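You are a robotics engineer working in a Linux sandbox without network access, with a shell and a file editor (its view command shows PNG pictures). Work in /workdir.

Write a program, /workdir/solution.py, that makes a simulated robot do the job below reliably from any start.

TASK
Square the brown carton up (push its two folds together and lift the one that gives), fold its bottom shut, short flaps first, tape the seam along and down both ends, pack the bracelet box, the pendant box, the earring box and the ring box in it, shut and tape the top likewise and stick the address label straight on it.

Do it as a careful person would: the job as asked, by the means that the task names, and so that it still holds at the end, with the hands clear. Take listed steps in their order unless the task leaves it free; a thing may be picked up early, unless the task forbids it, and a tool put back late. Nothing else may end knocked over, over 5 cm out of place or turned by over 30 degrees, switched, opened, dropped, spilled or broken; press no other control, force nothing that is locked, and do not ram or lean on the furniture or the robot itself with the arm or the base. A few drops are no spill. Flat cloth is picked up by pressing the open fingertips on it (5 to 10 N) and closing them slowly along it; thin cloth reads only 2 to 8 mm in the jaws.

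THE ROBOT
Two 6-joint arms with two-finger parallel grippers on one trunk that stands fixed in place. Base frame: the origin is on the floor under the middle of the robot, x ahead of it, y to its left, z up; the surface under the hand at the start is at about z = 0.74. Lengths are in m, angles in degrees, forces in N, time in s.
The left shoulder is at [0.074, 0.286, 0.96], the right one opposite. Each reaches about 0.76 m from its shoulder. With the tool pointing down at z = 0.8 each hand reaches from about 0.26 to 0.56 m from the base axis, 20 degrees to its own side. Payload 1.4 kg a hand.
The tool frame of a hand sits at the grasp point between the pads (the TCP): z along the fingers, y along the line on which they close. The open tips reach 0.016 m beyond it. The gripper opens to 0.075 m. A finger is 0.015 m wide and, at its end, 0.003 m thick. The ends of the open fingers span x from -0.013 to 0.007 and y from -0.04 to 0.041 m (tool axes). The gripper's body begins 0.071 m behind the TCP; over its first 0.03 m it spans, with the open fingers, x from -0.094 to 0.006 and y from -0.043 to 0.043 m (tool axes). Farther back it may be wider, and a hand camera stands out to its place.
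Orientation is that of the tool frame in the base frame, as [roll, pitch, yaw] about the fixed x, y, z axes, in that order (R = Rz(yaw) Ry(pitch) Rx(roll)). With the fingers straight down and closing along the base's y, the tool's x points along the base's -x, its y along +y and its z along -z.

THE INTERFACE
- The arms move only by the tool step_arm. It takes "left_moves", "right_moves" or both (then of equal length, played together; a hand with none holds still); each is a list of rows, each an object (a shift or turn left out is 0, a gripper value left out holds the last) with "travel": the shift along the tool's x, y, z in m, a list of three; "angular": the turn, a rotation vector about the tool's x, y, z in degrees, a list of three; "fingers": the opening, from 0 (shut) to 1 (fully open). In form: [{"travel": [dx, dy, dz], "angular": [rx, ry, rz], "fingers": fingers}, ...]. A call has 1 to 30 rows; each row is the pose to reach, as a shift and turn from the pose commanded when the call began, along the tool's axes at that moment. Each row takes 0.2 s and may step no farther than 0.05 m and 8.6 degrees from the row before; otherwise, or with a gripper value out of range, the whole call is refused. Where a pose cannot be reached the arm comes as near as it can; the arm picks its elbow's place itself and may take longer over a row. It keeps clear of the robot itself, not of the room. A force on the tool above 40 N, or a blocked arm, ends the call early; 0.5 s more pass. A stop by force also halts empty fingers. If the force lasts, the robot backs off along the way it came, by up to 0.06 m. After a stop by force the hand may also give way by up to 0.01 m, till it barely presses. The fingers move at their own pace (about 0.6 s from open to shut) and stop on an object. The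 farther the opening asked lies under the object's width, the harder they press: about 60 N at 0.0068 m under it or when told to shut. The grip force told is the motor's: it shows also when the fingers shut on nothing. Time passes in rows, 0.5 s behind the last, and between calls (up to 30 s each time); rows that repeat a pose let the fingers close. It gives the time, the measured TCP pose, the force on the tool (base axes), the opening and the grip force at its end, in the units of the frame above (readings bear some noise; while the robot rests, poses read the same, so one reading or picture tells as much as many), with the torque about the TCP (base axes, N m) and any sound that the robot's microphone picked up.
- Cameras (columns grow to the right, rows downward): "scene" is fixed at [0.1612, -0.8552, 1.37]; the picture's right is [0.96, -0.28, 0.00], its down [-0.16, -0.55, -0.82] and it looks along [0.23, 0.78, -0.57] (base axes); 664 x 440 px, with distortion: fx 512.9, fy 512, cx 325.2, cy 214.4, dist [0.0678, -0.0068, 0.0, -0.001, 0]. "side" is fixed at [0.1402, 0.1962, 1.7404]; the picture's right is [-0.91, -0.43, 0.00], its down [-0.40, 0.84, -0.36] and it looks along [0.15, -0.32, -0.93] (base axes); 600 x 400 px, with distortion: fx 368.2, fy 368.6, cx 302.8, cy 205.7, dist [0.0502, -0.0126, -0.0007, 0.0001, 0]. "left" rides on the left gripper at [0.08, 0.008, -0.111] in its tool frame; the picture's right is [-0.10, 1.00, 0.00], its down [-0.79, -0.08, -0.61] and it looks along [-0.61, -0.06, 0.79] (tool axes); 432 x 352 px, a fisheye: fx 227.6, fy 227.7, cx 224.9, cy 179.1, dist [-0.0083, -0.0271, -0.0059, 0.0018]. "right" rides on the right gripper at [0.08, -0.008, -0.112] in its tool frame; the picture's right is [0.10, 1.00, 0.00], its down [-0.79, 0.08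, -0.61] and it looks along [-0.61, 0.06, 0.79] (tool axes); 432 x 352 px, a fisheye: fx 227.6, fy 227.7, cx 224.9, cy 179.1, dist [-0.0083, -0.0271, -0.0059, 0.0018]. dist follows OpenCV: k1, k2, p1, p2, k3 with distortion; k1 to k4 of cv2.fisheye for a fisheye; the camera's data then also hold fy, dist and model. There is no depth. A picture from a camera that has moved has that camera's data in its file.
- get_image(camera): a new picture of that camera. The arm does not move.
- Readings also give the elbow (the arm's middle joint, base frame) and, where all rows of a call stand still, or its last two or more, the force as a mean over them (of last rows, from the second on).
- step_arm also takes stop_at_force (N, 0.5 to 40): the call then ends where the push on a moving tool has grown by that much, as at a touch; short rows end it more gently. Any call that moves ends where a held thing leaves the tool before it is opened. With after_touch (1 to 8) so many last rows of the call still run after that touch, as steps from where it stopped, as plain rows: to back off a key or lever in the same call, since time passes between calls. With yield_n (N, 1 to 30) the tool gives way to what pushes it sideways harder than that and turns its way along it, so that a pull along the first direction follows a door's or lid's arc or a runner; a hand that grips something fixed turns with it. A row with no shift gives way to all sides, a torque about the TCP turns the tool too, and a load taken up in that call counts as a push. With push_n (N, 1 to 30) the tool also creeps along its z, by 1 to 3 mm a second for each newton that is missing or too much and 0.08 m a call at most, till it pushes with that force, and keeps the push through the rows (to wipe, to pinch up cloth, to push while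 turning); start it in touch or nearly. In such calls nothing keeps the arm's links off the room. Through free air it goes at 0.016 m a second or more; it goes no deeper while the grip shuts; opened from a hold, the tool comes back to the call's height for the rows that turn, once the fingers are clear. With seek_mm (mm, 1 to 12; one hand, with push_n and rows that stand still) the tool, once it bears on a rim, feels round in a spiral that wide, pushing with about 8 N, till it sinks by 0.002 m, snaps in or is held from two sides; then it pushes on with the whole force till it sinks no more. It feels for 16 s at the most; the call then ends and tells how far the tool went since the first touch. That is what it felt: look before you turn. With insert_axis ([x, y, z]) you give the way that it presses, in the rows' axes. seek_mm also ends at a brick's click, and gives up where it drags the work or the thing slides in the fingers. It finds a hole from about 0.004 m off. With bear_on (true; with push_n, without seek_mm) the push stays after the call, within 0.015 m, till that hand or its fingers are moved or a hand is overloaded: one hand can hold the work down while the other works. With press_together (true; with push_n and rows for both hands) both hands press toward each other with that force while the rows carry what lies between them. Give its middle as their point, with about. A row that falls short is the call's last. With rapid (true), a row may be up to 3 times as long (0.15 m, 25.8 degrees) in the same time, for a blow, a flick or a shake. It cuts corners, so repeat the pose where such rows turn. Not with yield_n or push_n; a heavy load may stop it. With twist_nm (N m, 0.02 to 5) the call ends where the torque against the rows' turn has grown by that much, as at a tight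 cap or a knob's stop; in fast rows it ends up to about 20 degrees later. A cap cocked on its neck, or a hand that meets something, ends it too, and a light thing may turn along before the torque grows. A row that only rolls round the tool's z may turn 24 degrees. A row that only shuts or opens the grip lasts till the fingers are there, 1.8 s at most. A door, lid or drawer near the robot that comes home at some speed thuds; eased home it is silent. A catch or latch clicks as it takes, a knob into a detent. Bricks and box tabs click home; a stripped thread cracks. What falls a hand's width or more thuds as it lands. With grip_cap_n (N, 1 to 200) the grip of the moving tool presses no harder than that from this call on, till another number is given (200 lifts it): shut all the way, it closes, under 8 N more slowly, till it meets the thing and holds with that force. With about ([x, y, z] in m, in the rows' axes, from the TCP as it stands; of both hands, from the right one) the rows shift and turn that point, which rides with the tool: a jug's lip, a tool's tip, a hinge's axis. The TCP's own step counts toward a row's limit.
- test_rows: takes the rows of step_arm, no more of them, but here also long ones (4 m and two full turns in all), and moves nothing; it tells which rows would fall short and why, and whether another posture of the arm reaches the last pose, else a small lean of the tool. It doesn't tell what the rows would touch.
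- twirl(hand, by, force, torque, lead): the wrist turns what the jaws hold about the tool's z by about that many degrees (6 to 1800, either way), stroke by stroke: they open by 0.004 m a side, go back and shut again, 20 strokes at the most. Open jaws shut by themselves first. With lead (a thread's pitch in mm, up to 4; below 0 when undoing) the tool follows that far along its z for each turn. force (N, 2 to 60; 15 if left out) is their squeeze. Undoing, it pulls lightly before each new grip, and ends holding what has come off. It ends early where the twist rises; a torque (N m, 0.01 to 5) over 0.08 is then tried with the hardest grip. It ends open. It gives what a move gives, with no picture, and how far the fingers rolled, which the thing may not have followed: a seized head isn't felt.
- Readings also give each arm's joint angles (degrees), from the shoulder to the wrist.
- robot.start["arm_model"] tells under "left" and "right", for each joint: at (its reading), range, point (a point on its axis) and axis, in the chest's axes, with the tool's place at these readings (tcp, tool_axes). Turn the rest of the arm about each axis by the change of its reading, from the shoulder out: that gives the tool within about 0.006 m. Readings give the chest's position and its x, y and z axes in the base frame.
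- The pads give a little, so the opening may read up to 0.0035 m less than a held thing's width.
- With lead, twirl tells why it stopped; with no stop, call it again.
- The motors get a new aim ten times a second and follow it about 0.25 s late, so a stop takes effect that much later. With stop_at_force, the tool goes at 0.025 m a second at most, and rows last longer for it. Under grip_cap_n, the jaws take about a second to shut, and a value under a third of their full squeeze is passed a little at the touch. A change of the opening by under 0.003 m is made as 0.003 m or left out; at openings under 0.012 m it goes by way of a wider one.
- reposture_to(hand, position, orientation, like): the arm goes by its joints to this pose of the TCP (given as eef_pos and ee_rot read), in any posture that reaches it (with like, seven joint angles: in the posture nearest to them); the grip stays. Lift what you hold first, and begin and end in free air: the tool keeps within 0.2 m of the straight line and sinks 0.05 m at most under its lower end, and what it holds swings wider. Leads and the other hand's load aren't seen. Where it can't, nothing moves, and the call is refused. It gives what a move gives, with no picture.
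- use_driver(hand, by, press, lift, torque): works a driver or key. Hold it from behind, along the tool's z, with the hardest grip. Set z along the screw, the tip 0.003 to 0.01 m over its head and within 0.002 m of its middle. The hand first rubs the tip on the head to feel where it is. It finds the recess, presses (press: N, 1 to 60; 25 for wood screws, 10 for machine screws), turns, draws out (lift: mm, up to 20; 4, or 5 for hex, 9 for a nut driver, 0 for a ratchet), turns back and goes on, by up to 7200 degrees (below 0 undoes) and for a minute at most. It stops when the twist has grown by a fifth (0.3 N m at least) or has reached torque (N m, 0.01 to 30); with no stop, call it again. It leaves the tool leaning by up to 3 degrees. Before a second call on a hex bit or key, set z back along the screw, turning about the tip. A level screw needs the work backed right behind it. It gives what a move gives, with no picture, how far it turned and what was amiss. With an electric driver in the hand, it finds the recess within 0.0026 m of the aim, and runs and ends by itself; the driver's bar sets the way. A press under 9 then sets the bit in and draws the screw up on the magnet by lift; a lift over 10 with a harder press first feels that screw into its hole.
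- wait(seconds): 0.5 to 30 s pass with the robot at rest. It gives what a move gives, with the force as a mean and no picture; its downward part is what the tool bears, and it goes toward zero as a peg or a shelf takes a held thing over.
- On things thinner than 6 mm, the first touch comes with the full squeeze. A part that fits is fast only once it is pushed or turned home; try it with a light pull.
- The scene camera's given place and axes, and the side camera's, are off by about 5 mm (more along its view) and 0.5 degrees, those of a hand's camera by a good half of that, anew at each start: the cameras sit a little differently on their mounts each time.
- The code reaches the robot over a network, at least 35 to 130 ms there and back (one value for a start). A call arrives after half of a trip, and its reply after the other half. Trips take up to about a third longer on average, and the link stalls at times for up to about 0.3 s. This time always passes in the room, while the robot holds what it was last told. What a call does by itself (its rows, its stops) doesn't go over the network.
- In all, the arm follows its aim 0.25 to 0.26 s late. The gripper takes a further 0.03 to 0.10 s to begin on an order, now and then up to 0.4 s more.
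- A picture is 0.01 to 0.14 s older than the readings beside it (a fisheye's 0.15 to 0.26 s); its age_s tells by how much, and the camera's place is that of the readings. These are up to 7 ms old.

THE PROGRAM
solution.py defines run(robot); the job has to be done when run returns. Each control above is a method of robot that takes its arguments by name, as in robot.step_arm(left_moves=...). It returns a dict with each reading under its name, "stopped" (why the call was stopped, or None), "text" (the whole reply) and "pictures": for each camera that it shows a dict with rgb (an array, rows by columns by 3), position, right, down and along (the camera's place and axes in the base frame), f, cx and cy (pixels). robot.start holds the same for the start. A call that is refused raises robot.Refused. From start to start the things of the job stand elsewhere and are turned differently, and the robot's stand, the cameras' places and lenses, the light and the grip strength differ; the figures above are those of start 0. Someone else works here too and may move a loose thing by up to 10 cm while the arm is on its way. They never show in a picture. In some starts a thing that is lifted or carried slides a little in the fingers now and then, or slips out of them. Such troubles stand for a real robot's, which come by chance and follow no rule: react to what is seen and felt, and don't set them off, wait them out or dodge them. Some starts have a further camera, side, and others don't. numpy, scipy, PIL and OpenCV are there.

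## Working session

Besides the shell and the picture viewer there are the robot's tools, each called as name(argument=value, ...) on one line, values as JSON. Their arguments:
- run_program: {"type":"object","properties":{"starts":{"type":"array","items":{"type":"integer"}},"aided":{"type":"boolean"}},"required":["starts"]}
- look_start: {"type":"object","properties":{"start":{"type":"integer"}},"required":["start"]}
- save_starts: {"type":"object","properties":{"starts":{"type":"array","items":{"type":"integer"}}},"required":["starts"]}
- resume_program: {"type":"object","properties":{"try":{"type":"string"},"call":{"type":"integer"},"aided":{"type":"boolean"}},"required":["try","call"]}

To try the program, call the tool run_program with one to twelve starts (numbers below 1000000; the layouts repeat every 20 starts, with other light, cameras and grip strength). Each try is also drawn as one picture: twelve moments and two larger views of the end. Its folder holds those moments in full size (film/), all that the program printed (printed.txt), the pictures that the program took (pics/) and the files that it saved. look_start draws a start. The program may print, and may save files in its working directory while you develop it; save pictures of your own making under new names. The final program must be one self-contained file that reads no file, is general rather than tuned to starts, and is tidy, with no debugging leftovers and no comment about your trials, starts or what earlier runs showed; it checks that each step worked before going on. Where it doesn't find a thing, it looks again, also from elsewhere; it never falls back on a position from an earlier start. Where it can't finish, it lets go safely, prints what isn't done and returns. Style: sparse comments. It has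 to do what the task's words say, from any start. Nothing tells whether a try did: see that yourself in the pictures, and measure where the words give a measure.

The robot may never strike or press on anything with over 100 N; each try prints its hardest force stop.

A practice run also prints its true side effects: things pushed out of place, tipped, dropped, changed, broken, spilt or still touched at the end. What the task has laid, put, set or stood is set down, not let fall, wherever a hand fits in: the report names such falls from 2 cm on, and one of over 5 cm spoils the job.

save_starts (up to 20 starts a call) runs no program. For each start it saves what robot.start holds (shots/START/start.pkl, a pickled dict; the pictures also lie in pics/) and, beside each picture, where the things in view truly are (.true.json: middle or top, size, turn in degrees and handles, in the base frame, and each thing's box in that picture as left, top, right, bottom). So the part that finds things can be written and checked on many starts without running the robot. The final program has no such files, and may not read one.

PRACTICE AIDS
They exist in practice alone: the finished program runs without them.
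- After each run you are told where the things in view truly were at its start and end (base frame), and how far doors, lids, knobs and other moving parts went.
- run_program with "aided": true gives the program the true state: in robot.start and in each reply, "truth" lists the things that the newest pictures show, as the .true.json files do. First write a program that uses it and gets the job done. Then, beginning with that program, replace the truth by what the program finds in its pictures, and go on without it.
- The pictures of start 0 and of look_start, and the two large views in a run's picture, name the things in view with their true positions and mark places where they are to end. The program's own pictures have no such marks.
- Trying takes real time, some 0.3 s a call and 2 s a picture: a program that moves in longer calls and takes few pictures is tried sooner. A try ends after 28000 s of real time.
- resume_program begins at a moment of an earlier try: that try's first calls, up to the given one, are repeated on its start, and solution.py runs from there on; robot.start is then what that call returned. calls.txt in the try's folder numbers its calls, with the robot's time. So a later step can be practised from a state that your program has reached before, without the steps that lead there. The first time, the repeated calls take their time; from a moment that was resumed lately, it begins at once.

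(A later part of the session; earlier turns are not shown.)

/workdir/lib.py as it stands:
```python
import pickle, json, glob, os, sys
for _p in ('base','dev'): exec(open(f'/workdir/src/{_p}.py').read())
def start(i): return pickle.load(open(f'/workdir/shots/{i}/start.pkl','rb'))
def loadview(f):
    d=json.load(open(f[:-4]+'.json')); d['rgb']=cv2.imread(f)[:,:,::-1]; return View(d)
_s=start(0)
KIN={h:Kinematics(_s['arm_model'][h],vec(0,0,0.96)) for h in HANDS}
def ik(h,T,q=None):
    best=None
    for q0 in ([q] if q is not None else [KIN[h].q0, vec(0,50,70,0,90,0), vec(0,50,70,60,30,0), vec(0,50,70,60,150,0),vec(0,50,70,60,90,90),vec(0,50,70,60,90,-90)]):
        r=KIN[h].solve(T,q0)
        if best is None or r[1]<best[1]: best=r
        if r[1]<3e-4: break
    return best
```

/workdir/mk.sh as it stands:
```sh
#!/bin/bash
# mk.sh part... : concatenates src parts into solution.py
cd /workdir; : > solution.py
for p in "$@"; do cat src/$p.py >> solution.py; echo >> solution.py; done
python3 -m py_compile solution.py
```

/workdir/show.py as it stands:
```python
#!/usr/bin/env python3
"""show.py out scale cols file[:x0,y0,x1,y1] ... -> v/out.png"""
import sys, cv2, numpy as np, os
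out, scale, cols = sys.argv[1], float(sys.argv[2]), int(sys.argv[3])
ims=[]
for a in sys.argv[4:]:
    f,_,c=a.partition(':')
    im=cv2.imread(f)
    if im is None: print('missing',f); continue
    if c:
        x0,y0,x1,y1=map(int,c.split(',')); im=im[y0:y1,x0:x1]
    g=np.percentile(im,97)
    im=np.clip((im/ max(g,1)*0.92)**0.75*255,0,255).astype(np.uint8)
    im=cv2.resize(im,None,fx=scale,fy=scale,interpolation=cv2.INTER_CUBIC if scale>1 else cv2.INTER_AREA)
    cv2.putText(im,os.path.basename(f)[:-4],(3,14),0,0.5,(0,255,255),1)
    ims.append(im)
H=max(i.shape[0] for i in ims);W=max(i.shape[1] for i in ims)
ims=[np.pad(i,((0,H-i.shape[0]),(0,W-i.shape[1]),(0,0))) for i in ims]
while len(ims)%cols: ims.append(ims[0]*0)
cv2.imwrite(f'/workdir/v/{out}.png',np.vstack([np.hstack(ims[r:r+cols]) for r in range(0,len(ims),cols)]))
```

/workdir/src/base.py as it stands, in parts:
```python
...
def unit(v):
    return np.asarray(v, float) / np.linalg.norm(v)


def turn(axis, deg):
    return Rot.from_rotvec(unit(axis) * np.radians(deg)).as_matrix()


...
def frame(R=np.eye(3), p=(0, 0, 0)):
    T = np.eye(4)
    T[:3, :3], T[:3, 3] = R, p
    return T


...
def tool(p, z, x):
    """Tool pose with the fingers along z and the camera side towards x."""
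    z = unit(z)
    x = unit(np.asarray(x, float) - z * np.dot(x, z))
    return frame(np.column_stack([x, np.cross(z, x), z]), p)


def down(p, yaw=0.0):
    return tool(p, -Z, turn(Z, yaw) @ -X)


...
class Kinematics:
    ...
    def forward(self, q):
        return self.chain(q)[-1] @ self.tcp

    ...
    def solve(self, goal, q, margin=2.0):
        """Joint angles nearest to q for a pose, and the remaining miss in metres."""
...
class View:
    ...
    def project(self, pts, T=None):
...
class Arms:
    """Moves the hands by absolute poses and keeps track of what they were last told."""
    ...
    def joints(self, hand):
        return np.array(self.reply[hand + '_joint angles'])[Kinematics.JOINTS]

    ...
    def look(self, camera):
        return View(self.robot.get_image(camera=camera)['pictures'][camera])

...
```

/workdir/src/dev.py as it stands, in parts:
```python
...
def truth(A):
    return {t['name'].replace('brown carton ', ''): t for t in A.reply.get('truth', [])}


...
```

```bash
cd /workdir; cat > src/x.py <<'EOF'
def run(robot):
    A=Arms(robot)
    tip=vec(0.50,-0.53,0.77)
    def vis(h,T,via=None):
        q,e=A.kin[h].solve(T,A.joints(h))
        print('ik',np.round(q),round(e,4),T[:3,3])
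        if e>0.003: return
        A.go(**{h:([via] if via is not None else [])+[T]},fingers=0.075); st(A,hands=[h]); A.look(h)
    vis('right',down((0.36,-0.45,0.93),0))
    vis('right',down((0.47,-0.54,0.85),-30))
    vis('right',tool((0.49,-0.56,0.85),(0.1,0,-1),(-1,0,0)))
    vis('right',down((0.47,-0.53,0.83),60))
    vis('right',down((0.49,-0.55,0.825),90))
    vis('right',down((0.49,-0.55,0.85),-90),down((0.46,-0.53,0.88),0))
    vis('right',tool((0.42,-0.6,0.83),(0.3,0.3,-1),(0,-1,0)),down((0.44,-0.55,0.88),0))
    vis('right',down((0.33,-0.53,0.85),0))
    vis('left',down((0.45,0.125,0.87),10))
    vis('left',tool((0.42,0.11,0.84),(1,0.17,-0.8),(0,0,1)))
    vis('left',down((0.46,0.15,0.85),-70),down((0.43,0.125,0.9),10))
EOF
./mk.sh base dev x
```

```text
(no output)
```

run_program(starts=[0], aided=true)

```text
start 0: the program ran to its end; ended at 15 s after 14 calls; force stops 0; side effects: none; picture: runs/003_start0/film.png
truly, at the start (base frame, m): brown carton middle [0.32, -0.175, 0.742], turned -82.0 degrees; bracelet box middle [0.547, -0.076, 0.753], turned 70.0 degrees; brown carton inside top [0.278, -0.181, 0.813], turned -82.0 degrees; pendant box middle [0.292, 0.188, 0.755], turned 79.0 degrees; earring box middle [0.271, -0.025, 0.754], turned -85.0 degrees; ring box middle [0.353, 0.105, 0.759], turned -112.0 degrees; address label middle [0.505, 0.125, 0.815], turned -80.0 degrees; brown carton left wall middle [0.316, -0.145, 0.748], turned to 2.0 degrees (shut 90.0, open 0.0); brown carton back wall middle [0.338, -0.314, 0.751], turned to 178.0 degrees (shut 90.0, open 0.0); brown carton front top flap middle [0.403, -0.164, 0.742], turned to 0.0 degrees (shut 90.0, open 0.0); brown carton left top flap middle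 [0.395, -0.134, 0.748], turned to 0.0 degrees (shut 90.0, open 0.0); brown carton front bottom flap middle [0.237, -0.186, 0.742], turned to 0.0 degrees (shut 90.0, open 0.0); brown carton left bottom flap middle [0.236, -0.156, 0.748], turned to 0.0 degrees (shut 90.0, open 0.0); brown carton back top flap middle [0.421, -0.302, 0.751], turned to 0.0 degrees (shut 90.0, open 0.0); brown carton back bottom flap middle [0.255, -0.325, 0.751], turned to 0.0 degrees (shut 90.0, open 0.0); brown carton right wall middle [0.342, -0.344, 0.744], turned to 2.0 degrees (shut 90.0, open 0.0)
truly, at the end (base frame, m): brown carton middle [0.32, -0.175, 0.742], turned -82.0 degrees; bracelet box middle [0.547, -0.076, 0.753], turned 70.0 degrees; brown carton inside top [0.278, -0.181, 0.813], turned -82.0 degrees; pendant box middle [0.292, 0.188, 0.755], turned 79.0 degrees; earring box middle [0.271, -0.025, 0.754], turned -85.0 degrees; ring box middle [0.353, 0.105, 0.759], turned -112.0 degrees; address label middle [0.505, 0.125, 0.815], turned -80.0 degrees; red tape gun middle [0.38, -0.505, 0.769], turned 8.0 degrees; label feeder middle [0.538, 0.131, 0.777], turned -80.0 degrees; brown carton right wall middle [0.342, -0.344, 0.744], turned to 2.0 degrees (shut 90.0, open 0.0); brown carton right bottom flap middle [0.263, -0.354, 0.744], turned to -0.0 degrees (shut 90.0, open 0.0); brown carton back wall middle [0.338, -0.314, 0.751], turned to 178.0 degrees (shut 90.0, open 0.0); brown carton back bottom flap middle [0.255, -0.325, 0.751], turned to 0.0 degrees (shut 90.0, open 0.0); brown carton back top flap middle [0.421, -0.302, 0.751], turned to 0.0 degrees (shut 90.0, open 0.0); brown carton left top flap middle [0.395, -0.134, 0.748], turned to 0.0 degrees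 (shut 90.0, open 0.0); brown carton front top flap middle [0.403, -0.164, 0.742], turned to 0.0 degrees (shut 90.0, open 0.0)
truly, parts that move: brown carton left wall turns from 90 (shut) to 0 (open) degrees: 2 at the start, 2 to 2 on the way, 2 at the end; brown carton back wall turns from 90 (shut) to 0 (open) degrees: 178 at the start, 178 to 178 on the way, 178 at the end; brown carton front top flap turns from 90 (shut) to 0 (open) degrees: 0 at the start, 0 to 0 on the way, 0 at the end; brown carton left top flap turns from 90 (shut) to 0 (open) degrees: 0 at the start, 0 to 0 on the way, 0 at the end; brown carton front bottom flap turns from 90 (shut) to 0 (open) degrees: 0 at the start, 0 to 0 on the way, 0 at the end; brown carton left bottom flap turns from 90 (shut) to 0 (open) degrees: 0 at the start, 0 to 0 on the way, 0 at the end; brown carton back top flap turns from 90 (shut) to 0 (open) degrees: 0 at the start, 0 to 0 on the way, 0 at the end; brown carton back bottom flap turns from 90 (shut) to 0 (open) degrees: 0 at the start, 0 to 0 on the way, 0 at the end
ik [-24.  23.  88.  69.  90. -24.] 0.0 [ 0.36 -0.45  0.93]
[1.8]  stop=None | r p[ 0.355 -0.445  0.932] lag[-5  5  2] 1.8d F[-7  2 -3] w74.9
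ik [-30.  72.  20.  86.  90.  -0.] 0.0102 [ 0.47 -0.54  0.85]
ik [-30.  75.  14.  86.  87. -30.] 0.0008 [ 0.49 -0.56  0.85]
[3.5]  stop=None | r p[ 0.496 -0.562  0.856] lag[ 7 -2  6] 2.8d F[-6  5 -2] w74.9
ik [-24.  51.  65.  64.  90. -84.] 0.0 [ 0.47 -0.53  0.83]
[5.8]  stop=None | r p[ 0.461 -0.526  0.818] lag[ -9   4 -12] 3.2d F[10 -6 -2] w74.9
ik [ -26.   53.   63.   64.   90. -116.] 0.0 [ 0.49  -0.55   0.825]
[7.3]  stop=None | r p[ 0.482 -0.541  0.817] lag[-8  9 -8] 3.1d F[ 2  1 -1] w74.9
ik [-34.  74.  16.  86.  90.  56.] 0.0196 [ 0.49 -0.55  0.85]
ik [ -44.   42.   82.   56.   67. -116.] 0.0726 [ 0.42 -0.6   0.83]
ik [-36.  31.  95.  54.  90. -36.] 0.0 [ 0.33 -0.53  0.85]
[10.4]  stop=None | r p[ 0.328 -0.526  0.845] lag[-2  4 -5] 3.2d F[ 7 -6 -2] w74.9
ik [21. 47. 63. 70. 90. 31.] 0.0 [0.45  0.125 0.87 ]
[12.3]  stop=None | l p[0.448 0.123 0.874] lag[-2 -2  4] 1.3d F[-10   4  -2] w74.9
ik [ 42.  28. 154. -40. 128. 116.] 0.3626 [0.42 0.11 0.84]
ik [ 25.  46.  70.  64.  90. -45.] 0.0001 [0.46 0.15 0.85]
[15.2]  stop=None | l p[0.461 0.149 0.86 ] lag[ 1 -1 10] 2.9d F[1 0 2] w74.9
```

```bash
cd /workdir; P=runs/003_start0/pics; ls $P/*.png | xargs -n1 basename | tr '\n' ' '; ./show.py a 1.8 2 $P/004_right.png $P/006_right.png $P/008_right.png $P/010_right.png $P/012_left.png $P/014_left.png
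```

```text
000_left.png 000_right.png 000_scene.png 000_side.png 002_right.png 004_right.png 007_right.png 009_right.png 011_right.png 014_left.png 016_left.png missing runs/003_start0/pics/006_right.png
missing runs/003_start0/pics/008_right.png
missing runs/003_start0/pics/010_right.png
missing runs/003_start0/pics/012_left.png[ WARN:0@0.035] global loadsave.cpp:275 findDecoder imread_('runs/003_start0/pics/006_right.png'): can't open/read file: check file path/integrity
[ WARN:0@0.035] global loadsave.cpp:275 findDecoder imread_('runs/003_start0/pics/008_right.png'): can't open/read file: check file path/integrity
[ WARN:0@0.035] global loadsave.cpp:275 findDecoder imread_('runs/003_start0/pics/010_right.png'): can't open/read file: check file path/integrity
[ WARN:0@0.035] global loadsave.cpp:275 findDecoder imread_('runs/003_start0/pics/012_left.png'): can't open/read file: check file path/integrity
```

View /workdir/v/a.png

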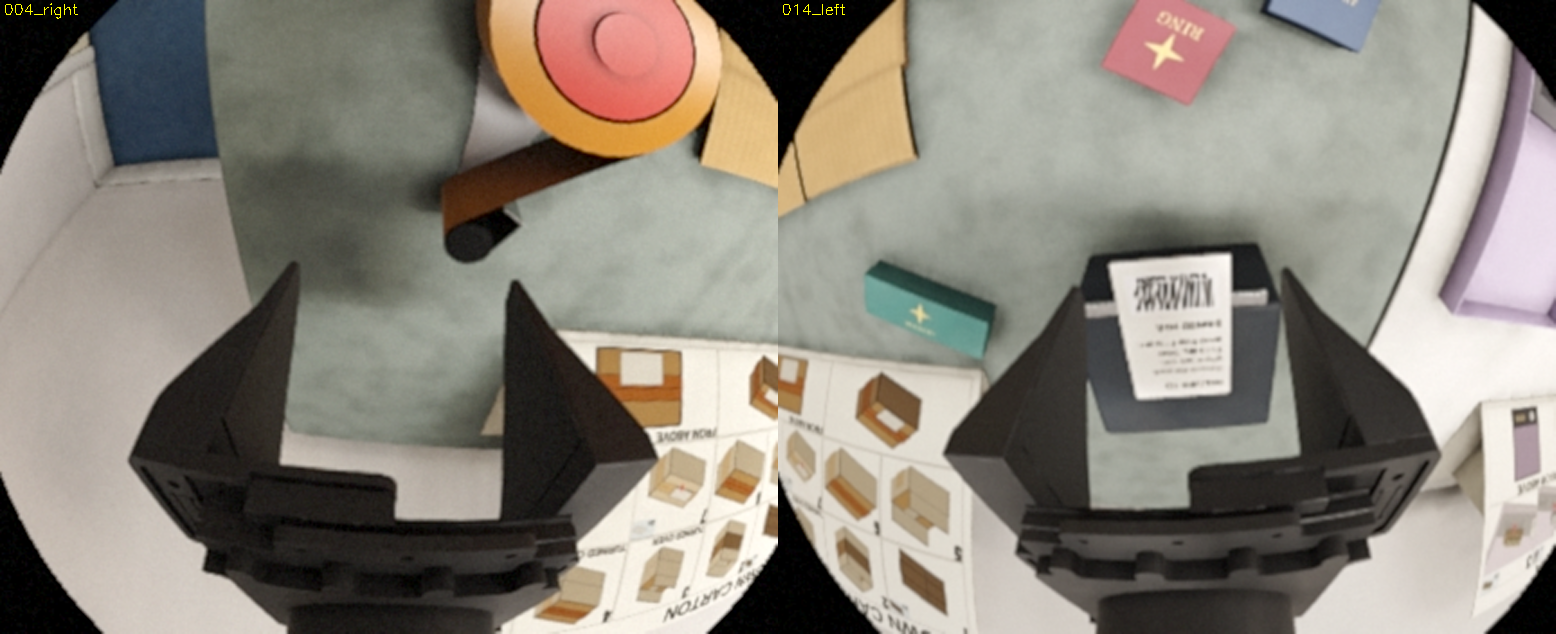

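```bash
cd /workdir; P=runs/003_start0/pics; ./show.py a 2.6 2 $P/007_right.png:70,0,370,230 $P/009_right.png:70,0,370,230  $P/011_right.png:70,0,370,230 $P/016_left.png:70,20,370,250
```

```text
(no output)
```

View /workdir/v/a.png

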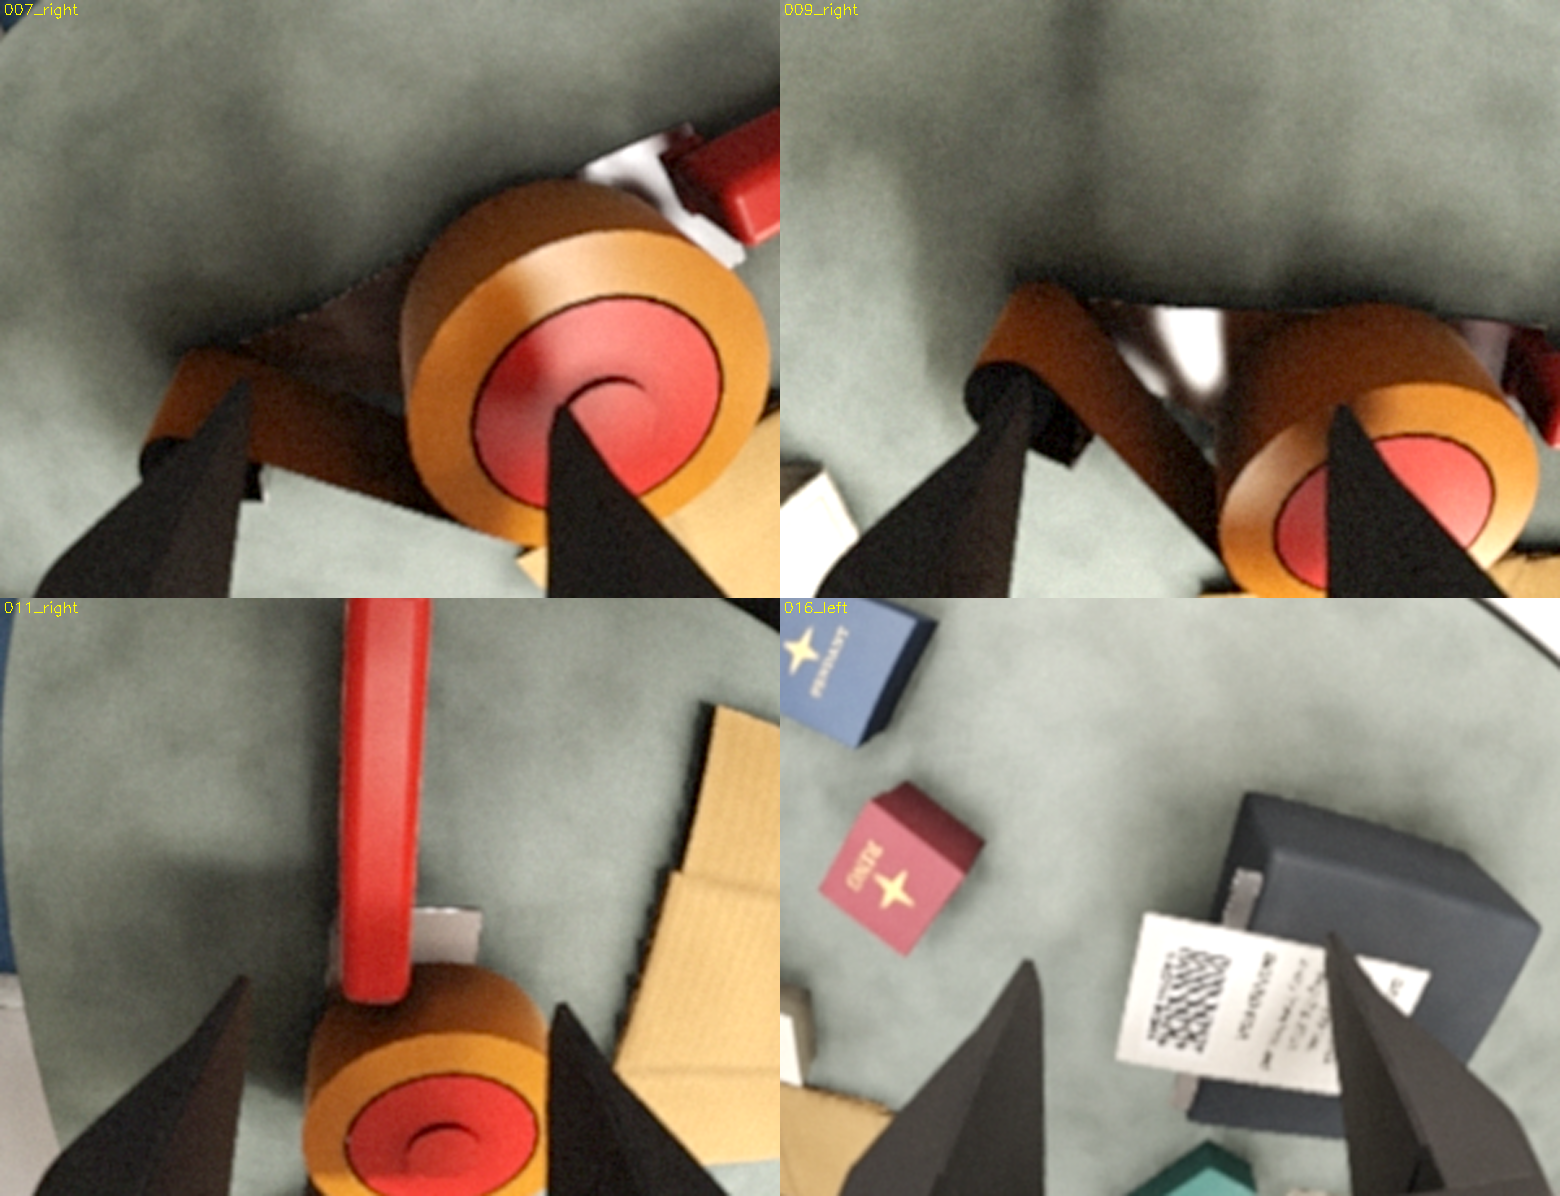

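```bash
cd /workdir; cat >> lib.py <<'EOF'
def ortho(v,F,xr,yr,res=0.0005):
    xs=np.arange(xr[0],xr[1],res); ys=np.arange(yr[1],yr[0],-res)
    g=np.stack(np.meshgrid(xs,ys),-1); g=np.concatenate([g,g[...,:1]*0],-1)
    px=v.project(at(F,g)).astype(np.float32)
    im=cv2.remap(v.rgb[:,:,::-1].copy(),px[...,0],px[...,1],cv2.INTER_CUBIC)
    return np.clip((im/max(np.percentile(im,97),1)*0.92)**0.7*255,0,255).astype(np.uint8)
def grid(im,xr,yr,res=0.0005,step=0.02):
    o=im.copy()
    for x in np.arange(np.ceil(xr[0]/step)*step,xr[1],step):
        c=int(round((x-xr[0])/res)); cv2.line(o,(c,0),(c,im.shape[0]),(255,255,0),1); cv2.putText(im,f'{x*100:.0f}',(c+2,12),0,0.4,(0,255,255)); cv2.putText(o,f'{x*100:.0f}',(c+2,12),0,0.4,(0,255,255))
    for y in np.arange(np.ceil(yr[0]/step)*step,yr[1],step):
        r=int(round((yr[1]-y)/res)); cv2.line(o,(0,r),(im.shape[1],r),(255,255,0),1); cv2.putText(im,f'{y*100:.0f}',(2,r-2),0,0.4,(0,255,255)); cv2.putText(o,f'{y*100:.0f}',(2,r-2),0,0.4,(0,255,255))
    return cv2.addWeighted(im,0.75,o,0.25,0)
def tile(ims,cols,name='a'):
    H=max(i.shape[0] for i in ims);W=max(i.shape[1] for i in ims)
    ims=[np.pad(i,((0,H-i.shape[0]),(0,W-i.shape[1]),(0,0))) for i in ims]
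    while len(ims)%cols: ims.append(ims[0]*0)
    cv2.imwrite(f'/workdir/v/{name}.png',np.vstack([np.hstack(ims[r:r+cols]) for r in range(0,len(ims),cols)]))
def things(i):
    T={}
    for f in glob.glob(f'/workdir/shots/{i}/pics/*.true.json'):
        for t in json.load(open(f))['things']: T[t['name'].replace('brown carton ','')]=t
    return T
EOF
python3 -c "
exec(open('lib.py').read())
xr,yr=(-0.18,0.19),(-0.09,0.09)
ims=[]
for f,z in (('002_start0/pics/007_right',0.797),('003_start0/pics/004_right',0.797),('003_start0/pics/009_right',0.742),('003_start0/pics/011_right',0.785),('002_start0/pics/004_scene',0.797),('002_start0/pics/005_side',0.79)):
    ims.append(grid(ortho(loadview('runs/'+f+'.png'),frame(turn(Z,8),(0.38,-0.505,z)),xr,yr),xr,yr))
tile(ims,2)
"
```

```text
(no output)
```

View /workdir/v/a.png

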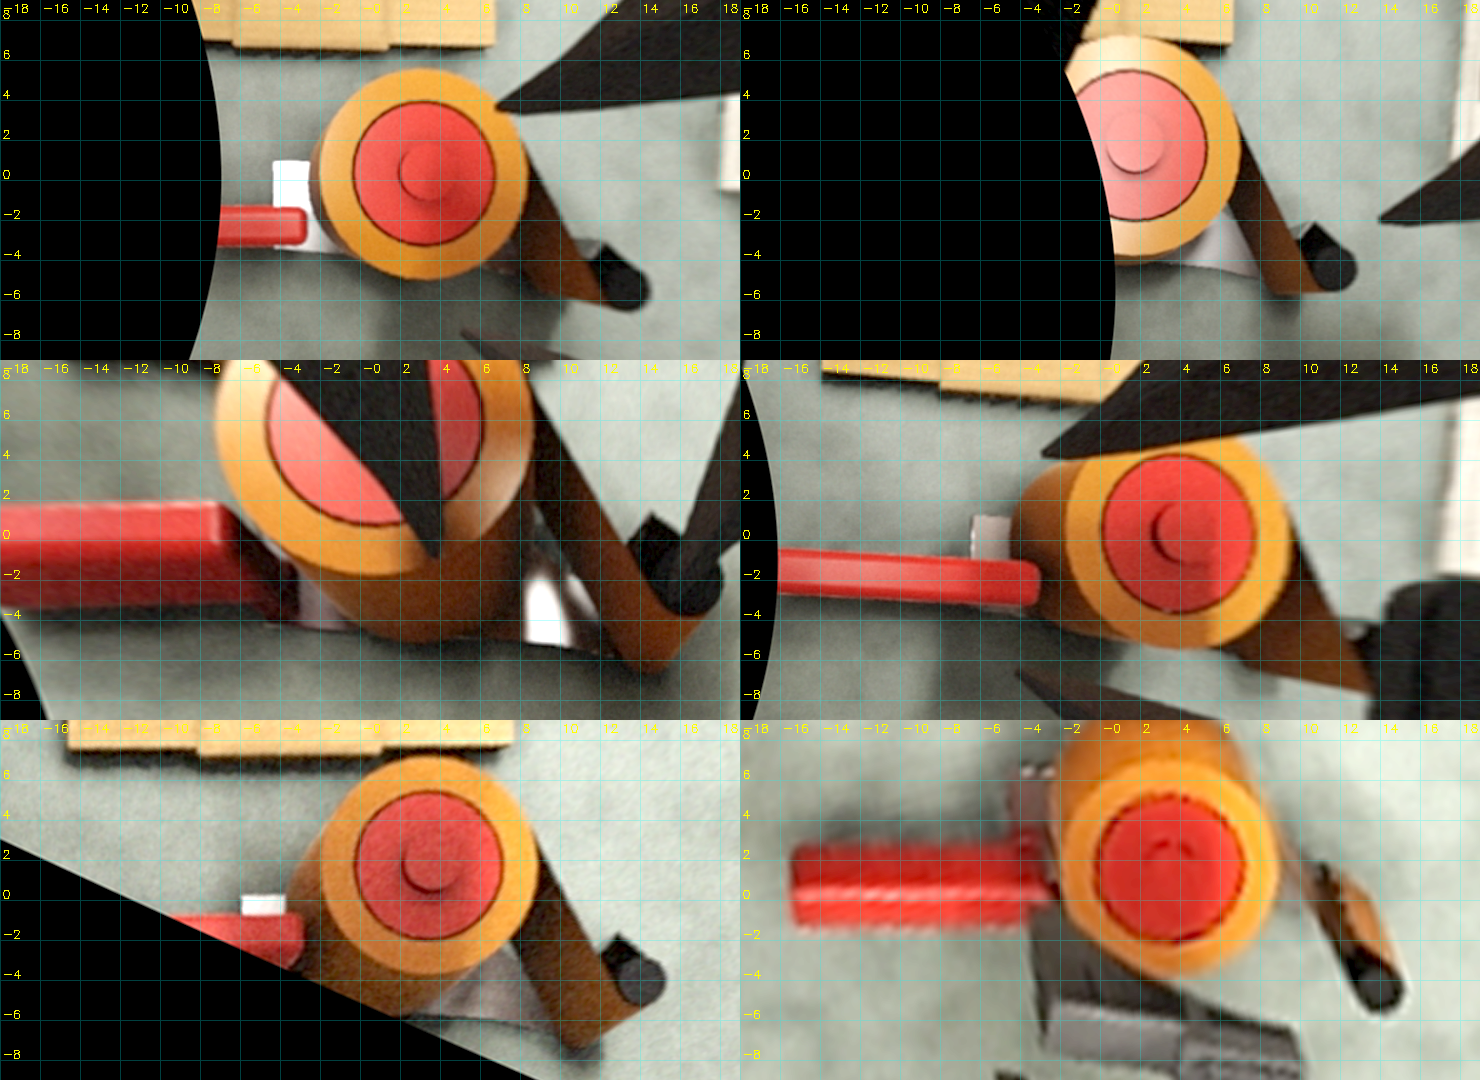

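```bash
cd /workdir; cat > src/x.py <<'EOF'
def run(robot):
    A=Arms(robot)
    T=truth(A); c=vec(*T['inside']['top']); yaw=T['inside']['yaw']
    a=turn(Z,yaw)@X; b=np.cross(Z,a); mid=c+b*0.042+a*0.07; mid[2]=0.745
    rng=np.random.default_rng(1)
    log=[]
    park={'left':down((0.2,0.42,0.98),40),'right':down((0.2,-0.52,0.98),-40)}
    for h,o in (('right','left'),('left','right')):
        A.go(**{o:park[o]})
        n=0
        q=A.joints(h)
        while n<22:
            q1=q+rng.normal(size=6)*vec(20,20,20,35,35,50)
            K=A.kin[h]
            if (q1<K.limits[:,0]+5).any() or (q1>K.limits[:,1]-5).any(): continue
            ok=True
            P=[K.forward(q+(q1-q)*s) for s in np.linspace(0,1,12)]
            for Tt in P[1:]:
                pts=at(Tt,[(0,0,0.016),(0.09,0,-0.11),(-0.09,0.07,-0.05),(-0.09,-0.07,-0.05),(-0.045,0,-0.2)])
                if pts[:,2].min()<0.85 or pts[:,0].max()>0.56 or pts[:,0].min()<0.17 or Tt[2,2]>0.2: ok=False
                if (pts[:,1]*(1 if h=='left' else -1)).min()<-0.2: ok=False
            if not ok: continue
            C=P[-1]@CAM[h]; d=at(inv(C),mid)
            if d[2]<0.1 or abs(d[0]/d[2])>0.5 or not -0.45<d[1]/d[2]<0.05 or np.linalg.norm(d)>0.55: continue
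            A.go(**{h:P[1:]},hold=1); q=q1; n+=1
            r=robot.get_image(camera=h)
            log.append(dict(hand=h,pic=r['pictures'][h],reply={k:v for k,v in A.reply.items() if k not in('pictures','truth')},told=A.told[h]))
            if A.reply['stopped']: st(A)
        A.go(**{h:[K.forward(q+(K.q0-q)*s) for s in np.linspace(0,1,12)[1:]]})
    A.go(**park)
    fixed={c:robot.get_image(camera=c)['pictures'][c] for c in ('scene','side') if c in robot.start['pictures']}
    _pk.dump(dict(log=log,truth=T,start=robot.start,fixed=fixed),open('calib.pkl','wb'))
EOF
./mk.sh base dev x
```

```text
(no output)
```

run_program(starts=[8,13,36], aided=true)

```text
start 8: the simulator could not run this start; take another

start 13: the simulator could not run this start; take another

start 36: the simulator could not run this start; take another
```

```bash
cd /workdir; ls runs
```

```text
002_start0
003_start0
004_start13
004_start36
004_start8
```

```bash
cd /workdir; for d in runs/004*; do echo $d; ls $d $d/pics | tr '\n' ' '; echo; cat $d/printed.txt | head -5; cat $d/calls.txt 2>/dev/null| tail -3; done; ps aux --sort=-%cpu | head -5 | cut -c1-200
```

```text
runs/004_start13
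runs/004_start13: pics printed.txt solution.py  runs/004_start13/pics: 000_left.json 000_left.png 000_right.json 000_right.png 000_scene.json 000_scene.png 000_side.json 000_side.png 004_right.json 004_right.png 006_right.json 006_right.png 008_right.json 008_right.png 011_right.json 011_right.png 013_right.json 013_right.png 015_right.json 015_right.png 018_right.json 018_right.png 020_right.json 020_right.png 022_right.json 022_right.png 025_right.json 025_right.png 027_right.json 027_right.png 029_right.json 029_right.png 032_right.json 032_right.png 034_right.json 034_right.png 036_right.json 036_right.png 039_right.json 039_right.png 041_right.json 041_right.png 043_right.json 043_right.png 046_right.json 046_right.png 048_right.json 048_right.png 050_right.json 050_right.png 053_right.json 053_right.png 
runs/004_start36
runs/004_start36: pics printed.txt solution.py  runs/004_start36/pics: 000_left.json 000_left.png 000_right.json 000_right.png 000_scene.json 000_scene.png 000_side.json 000_side.png 003_right.json 003_right.png 006_right.json 006_right.png 008_right.json 008_right.png 010_right.json 010_right.png 013_right.json 013_right.png 015_right.json 015_right.png 017_right.json 017_right.png 019_right.json 019_right.png 022_right.json 022_right.png 025_right.json 025_right.png 027_right.json 027_right.png 030_right.json 030_right.png 032_right.json 032_right.png 034_right.json 034_right.png 037_right.json 037_right.png 039_right.json 039_right.png 041_right.json 041_right.png 044_right.json 044_right.png 046_right.json 046_right.png 048_right.json 048_right.png 051_right.json 051_right.png 053_right.json 053_right.png 
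runs/004_start8
runs/004_start8: pics printed.txt solution.py  runs/004_start8/pics: 000_left.json 000_left.png 000_right.json 000_right.png 000_scene.json 000_scene.png 000_side.json 000_side.png 003_right.json 003_right.png 005_right.json 005_right.png 008_right.json 008_right.png 010_right.json 010_right.png 013_right.json 013_right.png 015_right.json 015_right.png 017_right.json 017_right.png 020_right.json 020_right.png 022_right.json 022_right.png 024_right.json 024_right.png 027_right.json 027_right.png 029_right.json 029_right.png 031_right.json 031_right.png 034_right.json 034_right.png 036_right.json 036_right.png 038_right.json 038_right.png 041_right.json 041_right.png 043_right.json 043_right.png 045_right.json 045_right.png 048_right.json 048_right.png 050_right.json 050_right.png 053_right.json 053_right.png 
USER       PID %CPU %MEM    VSZ   RSS TTY      STAT START   TIME COMMAND
root         1  0.1  0.3  64708 12612 ?        S<Ll Dec26   0:50 /process_api --firecracker-init --addr 0.0.0.0:2024 --max-ws-buffer-size 32768 --block-local-connections --log-vsock-port 5002 --contro
root      1388  0.1  0.0      0     0 ?        I    07:54   0:00 [kdamond.0]
root      1323  0.0  0.0      0     0 ?        I    07:54   0:00 [kworker/1:0-virtio_vsock]
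```

```bash
cd /workdir; cat >> src/dev.py <<'EOF'


def watchdog(seconds):
    import faulthandler
    faulthandler.dump_traceback_later(seconds, exit=True)
EOF
cat > src/vision.py <<'EOF'
def bilinear(image, px):
    m = px.astype(np.float32)
    return cv2.remap(image, m[..., 0], m[..., 1], cv2.INTER_LINEAR, borderMode=cv2.BORDER_CONSTANT, borderValue=np.nan)


def nudge(T, d):
    """T shifted by d[:3] (m) and turned by d[3:] (degrees) about its own origin, in base axes."""
    return frame(Rot.from_rotvec(d[3:], degrees=True).as_matrix() @ T[:3, :3], T[:3, 3] + d[:3])


def outline(corners, step=0.008, closed=True):
    """Points along a polyline, with their tangents."""
    corners = np.asarray(corners, float)
    ends = np.roll(corners, -1, 0) if closed else corners[1:]
    pts, dirs = [], []
    for p, q in zip(corners, ends):
        n = int(np.linalg.norm(q - p) / step)
        if n:
            pts.append(p + np.outer((np.arange(n) + 0.5) / n, q - p))
            dirs.append(np.tile(unit(q - p), (n, 1)))
    return np.vstack(pts), np.vstack(dirs)
EOF
python3 -c "
exec(open('lib.py').read())
T=things(8); print(T['brown carton'])
F=frame(turn(Z,-90),(0.415,-0.17,0.75))
xr,yr=(-0.13,0.27),(-0.14,0.14)
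fs=sorted(glob.glob('runs/004_start8/pics/0*_right.png'))
ims=[grid(ortho(loadview(f),F,xr,yr,0.001),xr,yr,0.001,0.05) for f in fs[:16]]
tile(ims,4)
"
```

```text
{'name': 'brown carton', 'centre': [0.415, -0.17, 0.742], 'size': [0.2, 0.096, 0.004], 'yaw': -90.0, 'tilt': 0, 'foot_top_z': [0.74, 0.743], 'box': [38, 164, 55, 198]}
```

View /workdir/v/a.png

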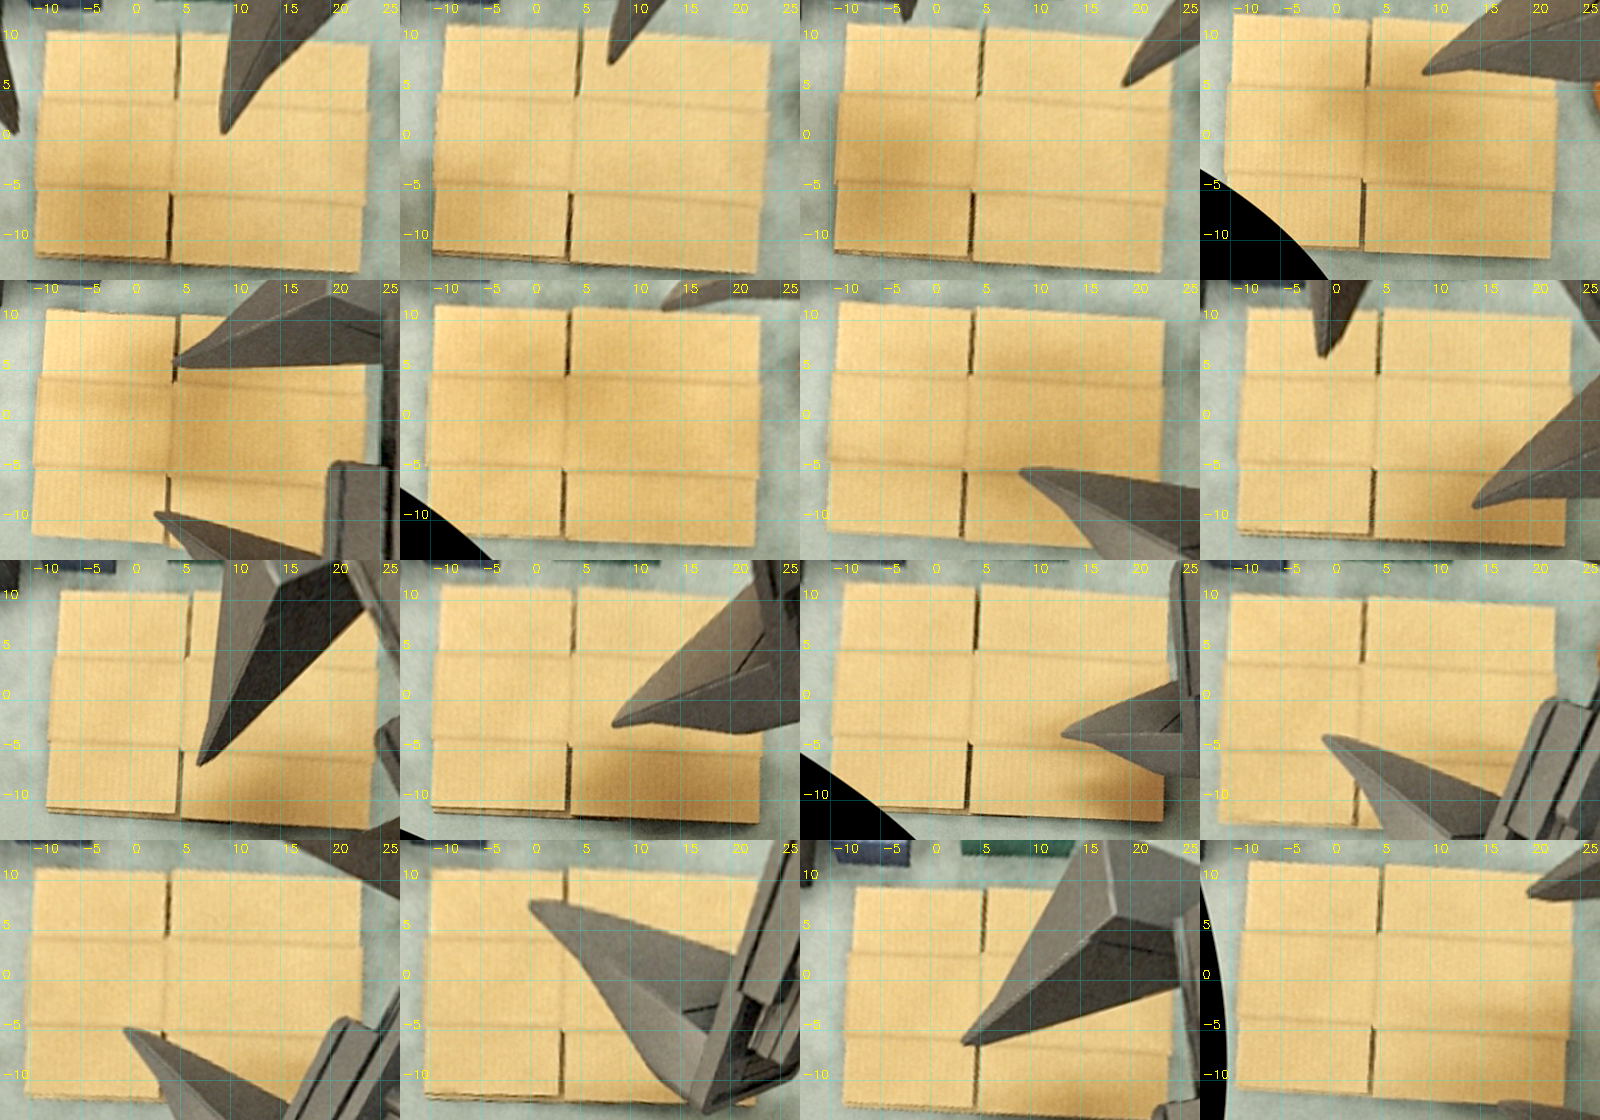

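```bash
cd /workdir; cat > cal1.py <<'EOF'
exec(open('lib.py').read()); exec(open('src/vision.py').read())
def tan(v):
    f=cv2.GaussianBlur(v.rgb.astype(np.float32),(0,0),0.6)
    return f[...,0]-f[...,2], f.sum(2)
def flat_model(bl=0.1185,bs=0.1185,al=-0.1,ar=0.24):
    z=lambda a: np.interp(a,[-0.1,0.04,0.24],[0.0065,0.0115,0.0115])
    segs=[[(al+.003,-bs),(0.037,-bs)],[(0.043,-bl),(ar-.003,-bl)],[(ar-.003,-bl),(ar-.003,-.05)],[(ar,-.046),(ar,.046)],[(ar-.003,.05),(ar-.003,bl)],[(ar-.003,bl),(.043,bl)],[(.037,bs),(al+.003,bs)],[(al+.003,bs),(al+.003,.05)],[(al,.044),(al,-.044)],[(al+.003,-.05),(al+.003,-bs)]]
    P,D,I=[],[],[]
    for k,s in enumerate(segs):
        p,d=outline([(a,b,z(a)) for a,b in s],0.006,False); P.append(p);D.append(d);I+= [k]*len(p)
    return np.vstack(P),np.vstack(D),np.array(I)
def search(v,img,lum,T,P,D,R):
    px=v.project(P,T); t=v.project(P+D*0.001,T)-px; t/=np.linalg.norm(t,axis=1,keepdims=True)
    n=np.stack([-t[:,1],t[:,0]],1)   # outward
    s=np.arange(-R-2,R+2.01,0.5)
    g=px[:,None]+n[:,None]*s[None,:,None]
    pr=bilinear(img,g); lu=bilinear(lum,g)
    d=np.nan_to_num(pr[:,:-4]-pr[:,4:]); ss=s[2:-2]
    k=np.clip(d.argmax(1),1,len(ss)-2); i=np.arange(len(k))
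    a,b,c=d[i,k-1],d[i,k],d[i,k+1]
    off=ss[k]+0.5*np.clip(0.5*(a-c)/np.minimum(a-2*b+c,-1e-6),-1,1)
    ko=np.minimum(k+10,len(s)-1)
    ok=(b>0.3*np.percentile(b,75))
    return px+n*off[:,None],n,ok,lu[i,ko]
def fingermask(views):
    L=np.stack([v.rgb.astype(np.float32) for v in views])
    sd=(L[...,0]-L[...,2]).std(0); lum=L.mean(3).max(0)
    m=((sd<5)&(lum<110)).astype(np.uint8)
    m=cv2.morphologyEx(m,cv2.MORPH_OPEN,np.ones((3,3)))
    return cv2.dilate(m,np.ones((11,11)))
if __name__=='__main__':
  out={}
  for sn in (8,13,36):
    T=things(sn%20)['brown carton']; F=frame(turn(Z,T['yaw']),(*T['centre'][:2],0.74))
    P,D,I=flat_model(); P=at(F,P); D=D@F[:3,:3].T
    views=[loadview(f) for f in sorted(glob.glob(f'runs/004_start{sn}/pics/0*_right.png'))]
    M=fingermask(views); cv2.imwrite('v/m.png',M*255)
    res=[];seg=[]
    for v in views:
        img,lum=tan(v); img[M>0]=np.nan
        d=np.zeros(6)
        for R in (24,16,10,6,4,3):
            e,n,ok,lo=search(v,img,lum,nudge(v.T,d),P,D,R)
            f=lambda d: np.r_[((v.project(P[ok],nudge(v.T,d))-e[ok])*n[ok]).sum(1), d/vec(.02,.02,.02,4,4,4)*0.5]
            s=least_squares(f,d,loss='soft_l1' if R>6 else 'cauchy',f_scale=max(R/8,0.4),x_scale=vec(.01,.01,.01,1,1,1)); d=s.x
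        r=s.fun[:-6]
        print(sn,np.round(d[:3]*1000,1),np.round(d[3:],1),ok.sum(),np.round(np.median(abs(r)),2))
        res.append(dict(T=v.T,d=d,P=P[ok],e=e[ok],n=n[ok],I=I[ok],v=v,cov=np.linalg.inv(s.jac.T@s.jac)))
    out[sn]=res
  for r in sum(out.values(),[]): r['v'].rgb=None
  pickle.dump({k:[{a:(b.__dict__ if a=='v' else b) for a,b in r.items()} for r in v] for k,v in out.items()},open('cal1.pkl','wb'))
EOF
timeout 200 python3 cal1.py
```

```text
8 [-6.8 -7.9  5.1] [-0.1 -1.3  3. ] 166 0.12
8 [-5.7 -3.2  6.9] [-0.6  0.2  3.3] 173 0.16
8 [-6.1 -0.2  5.4] [-0.5 -0.1  3.3] 170 0.19
8 [-10.9  -6.2   4. ] [-1.2 -0.4  2.3] 133 0.17
8 [-21.1   0.6  12.6] [ 0.4 -4.4  3.1] 108 0.29
8 [-10.7  -9.9   6. ] [-0.  -1.3  2.2] 159 0.17
8 [-6.2 -6.5  8.2] [-0.  -0.9  3.3] 158 0.2
8 [-6.1 -2.4  2.5] [-0.3 -1.3  2. ] 154 0.18
8 [-7.3 -0.1  6.3] [ 0.2 -1.   3.4] 140 0.19
8 [-8.9 -1.5  0.1] [-1.5 -1.5  1.6] 152 0.23
8 [-9.8  0.9 -1.1] [-1.6 -2.3  1.8] 143 0.18
8 [-10.6  -6.1   1.4] [-1.4 -3.   2. ] 127 0.19
8 [-12.2   0.5  -0.6] [-1.5 -2.5  1.3] 130 0.18
8 [-8.3 -1.7 -1.1] [-1.5 -1.7  0.8] 130 0.23
8 [ -1.1 -11.3   8.9] [ 1.5 -2.   3. ] 136 0.17
8 [-9.1 -6.7  3.9] [ 0.5 -1.4  3.2] 160 0.17
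8 [ -5.9 -11.9   7.6] [ 0.4 -1.4  2.3] 153 0.15
8 [-6.4  1.5 10.1] [-0.6 -0.3  3.2] 152 0.27
8 [-4.9  2.6  6.8] [-0.4  0.1  2.5] 171 0.23
8 [-15.8  -3.6   6.2] [-0.4 -0.5  4.1] 157 0.28
8 [-6.5 -3.4  5.4] [-0.3 -0.7  2.4] 164 0.14
8 [-3.   1.3  6.3] [-1.5  1.1  2. ] 139 0.13
8 [-9.9 -1.3  2.8] [-0.9 -1.2  3.4] 156 0.16
13 [-6.4 -9.3 -6.9] [ 5.5 -2.2  2.9] 172 0.13
13 [ -5.5  -8.1 -14.7] [5.1 0.5 0.5] 164 0.25
13 [ -4.5  -5.1 -10.1] [ 4.4 -0.4  1.7] 158 0.3
13 [  3.8   2.7 -20.6] [ 4.6 -1.6  1.2] 156 0.24
13 [ -1.2  -3.5 -18.2] [ 1.6 -5.6  2.9] 144 0.16
13 [  1.8  -3.3 -10.4] [ 3.5 -6.   1.2] 134 0.24
13 [  2.4   0.5 -14.8] [ 1.4 -7.3  2. ] 171 0.21
13 [-0.5  8.6 -6.8] [ 3.9 -5.2  1.5] 149 0.19
13 [ 5.2  2.1 -9.3] [ 2.1 -6.8  2.8] 181 0.18
13 [  2.3   1.  -10.8] [ 2.4 -5.5  3. ] 172 0.25
13 [ -2.9  -3.8 -20.1] [ 2.  -8.   2.4] 163 0.2
13 [ -6.1  -1.6 -21.7] [ 4.2 -6.7  1.5] 151 0.23
13 [  4.2   4.1 -14.2] [ 2.4 -6.3  1.4] 144 0.25
13 [ 3.7 -7.3 -8.5] [ 3.5 -5.7  2.2] 142 0.24
13 [0.2 4.5 3.9] [ 0.2 -5.8  2.6] 181 0.2
13 [ 4.4 -3.7 -5.8] [-1.  -6.5  3.2] 181 0.22
13 [ -8.9  -4.2 -30.2] [ 2.9 -8.5  2.1] 156 0.23
13 [  3.9   1.  -11.9] [ 1.7 -6.6  1.4] 146 0.23
13 [ 4.7  1.4 -8.6] [ 0.9 -6.5  1.9] 162 0.22
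13 [-20.3  -8.6 -16.9] [ 1.5 -9.1  0.9] 142 0.17
13 [-20.2 -17.5  -8.9] [ 2.3 -7.9  1.2] 127 0.23
13 [-18.5  -5.9 -10.7] [ 0.6 -8.1  1.1] 159 0.15
13 [ -5.3  -5.4 -19.6] [ 4.2 -6.1  1.8] 152 0.18
36 [ 0.4 -7.6 -2.9] [-0.2 -1.6  2.2] 170 0.14
36 [-2.3 -9.1 -5.9] [-0.6 -1.9  2.9] 181 0.2
36 [-7.  -9.6  0.4] [ 0.  -1.6  3.4] 155 0.31
36 [ 2.4  3.3 -5.6] [-1.3 -1.3  2.1] 133 0.11
36 [ 3.5  1.5 -2.5] [-0.4 -0.8  1.7] 158 0.12
36 [-0.1 -8.3  1.1] [-0.2 -0.3  2.5] 139 0.19
36 [ 5.3  3.4 -3.7] [-1.1 -1.4  1.4] 158 0.14
36 [-0.8 -4.8 -6.1] [ 0.  -1.7  2.7] 156 0.2
36 [-0.5 -9.1  0.7] [-0.  -1.8  3.1] 141 0.22
36 [-7.  -2.7  1.5] [ 0.9 -1.9  1.3] 159 0.25
36 [-8.6 -5.1  4.7] [ 0.6 -1.3  1.3] 108 0.16
36 [1.6 2.9 4. ] [-1.8 -0.8  1.8] 143 0.17
36 [-1.6  0.1  0.6] [-0.7 -2.1  1.5] 158 0.19
36 [-0.1  0.5  1. ] [-1.2 -0.2  2. ] 157 0.18
36 [3.  0.6 0.8] [-1.4 -1.8  2.1] 115 0.12
36 [-1.5  3.1 -0.4] [-1.1 -1.7  2. ] 165 0.25
36 [-8.4  1.  -3.4] [-0.6 -1.8  1.2] 157 0.18
36 [-13.3  -1.4  -1.1] [-0.  -3.   1.4] 162 0.24
36 [-8.2  0.3  1.5] [-1.7 -1.4  0.3] 166 0.16
36 [-1.2  5.2  3. ] [-2.1 -1.1  2.1] 151 0.26
36 [-1.5  3.7  1.5] [-1.3 -1.5  1.6] 157 0.18
36 [-8.4 -0.4 -0.8] [-1.5 -1.2 -0. ] 142 0.19
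36 [-4.3  3.   1.4] [-0.6 -1.8  1.2] 162 0.18
```

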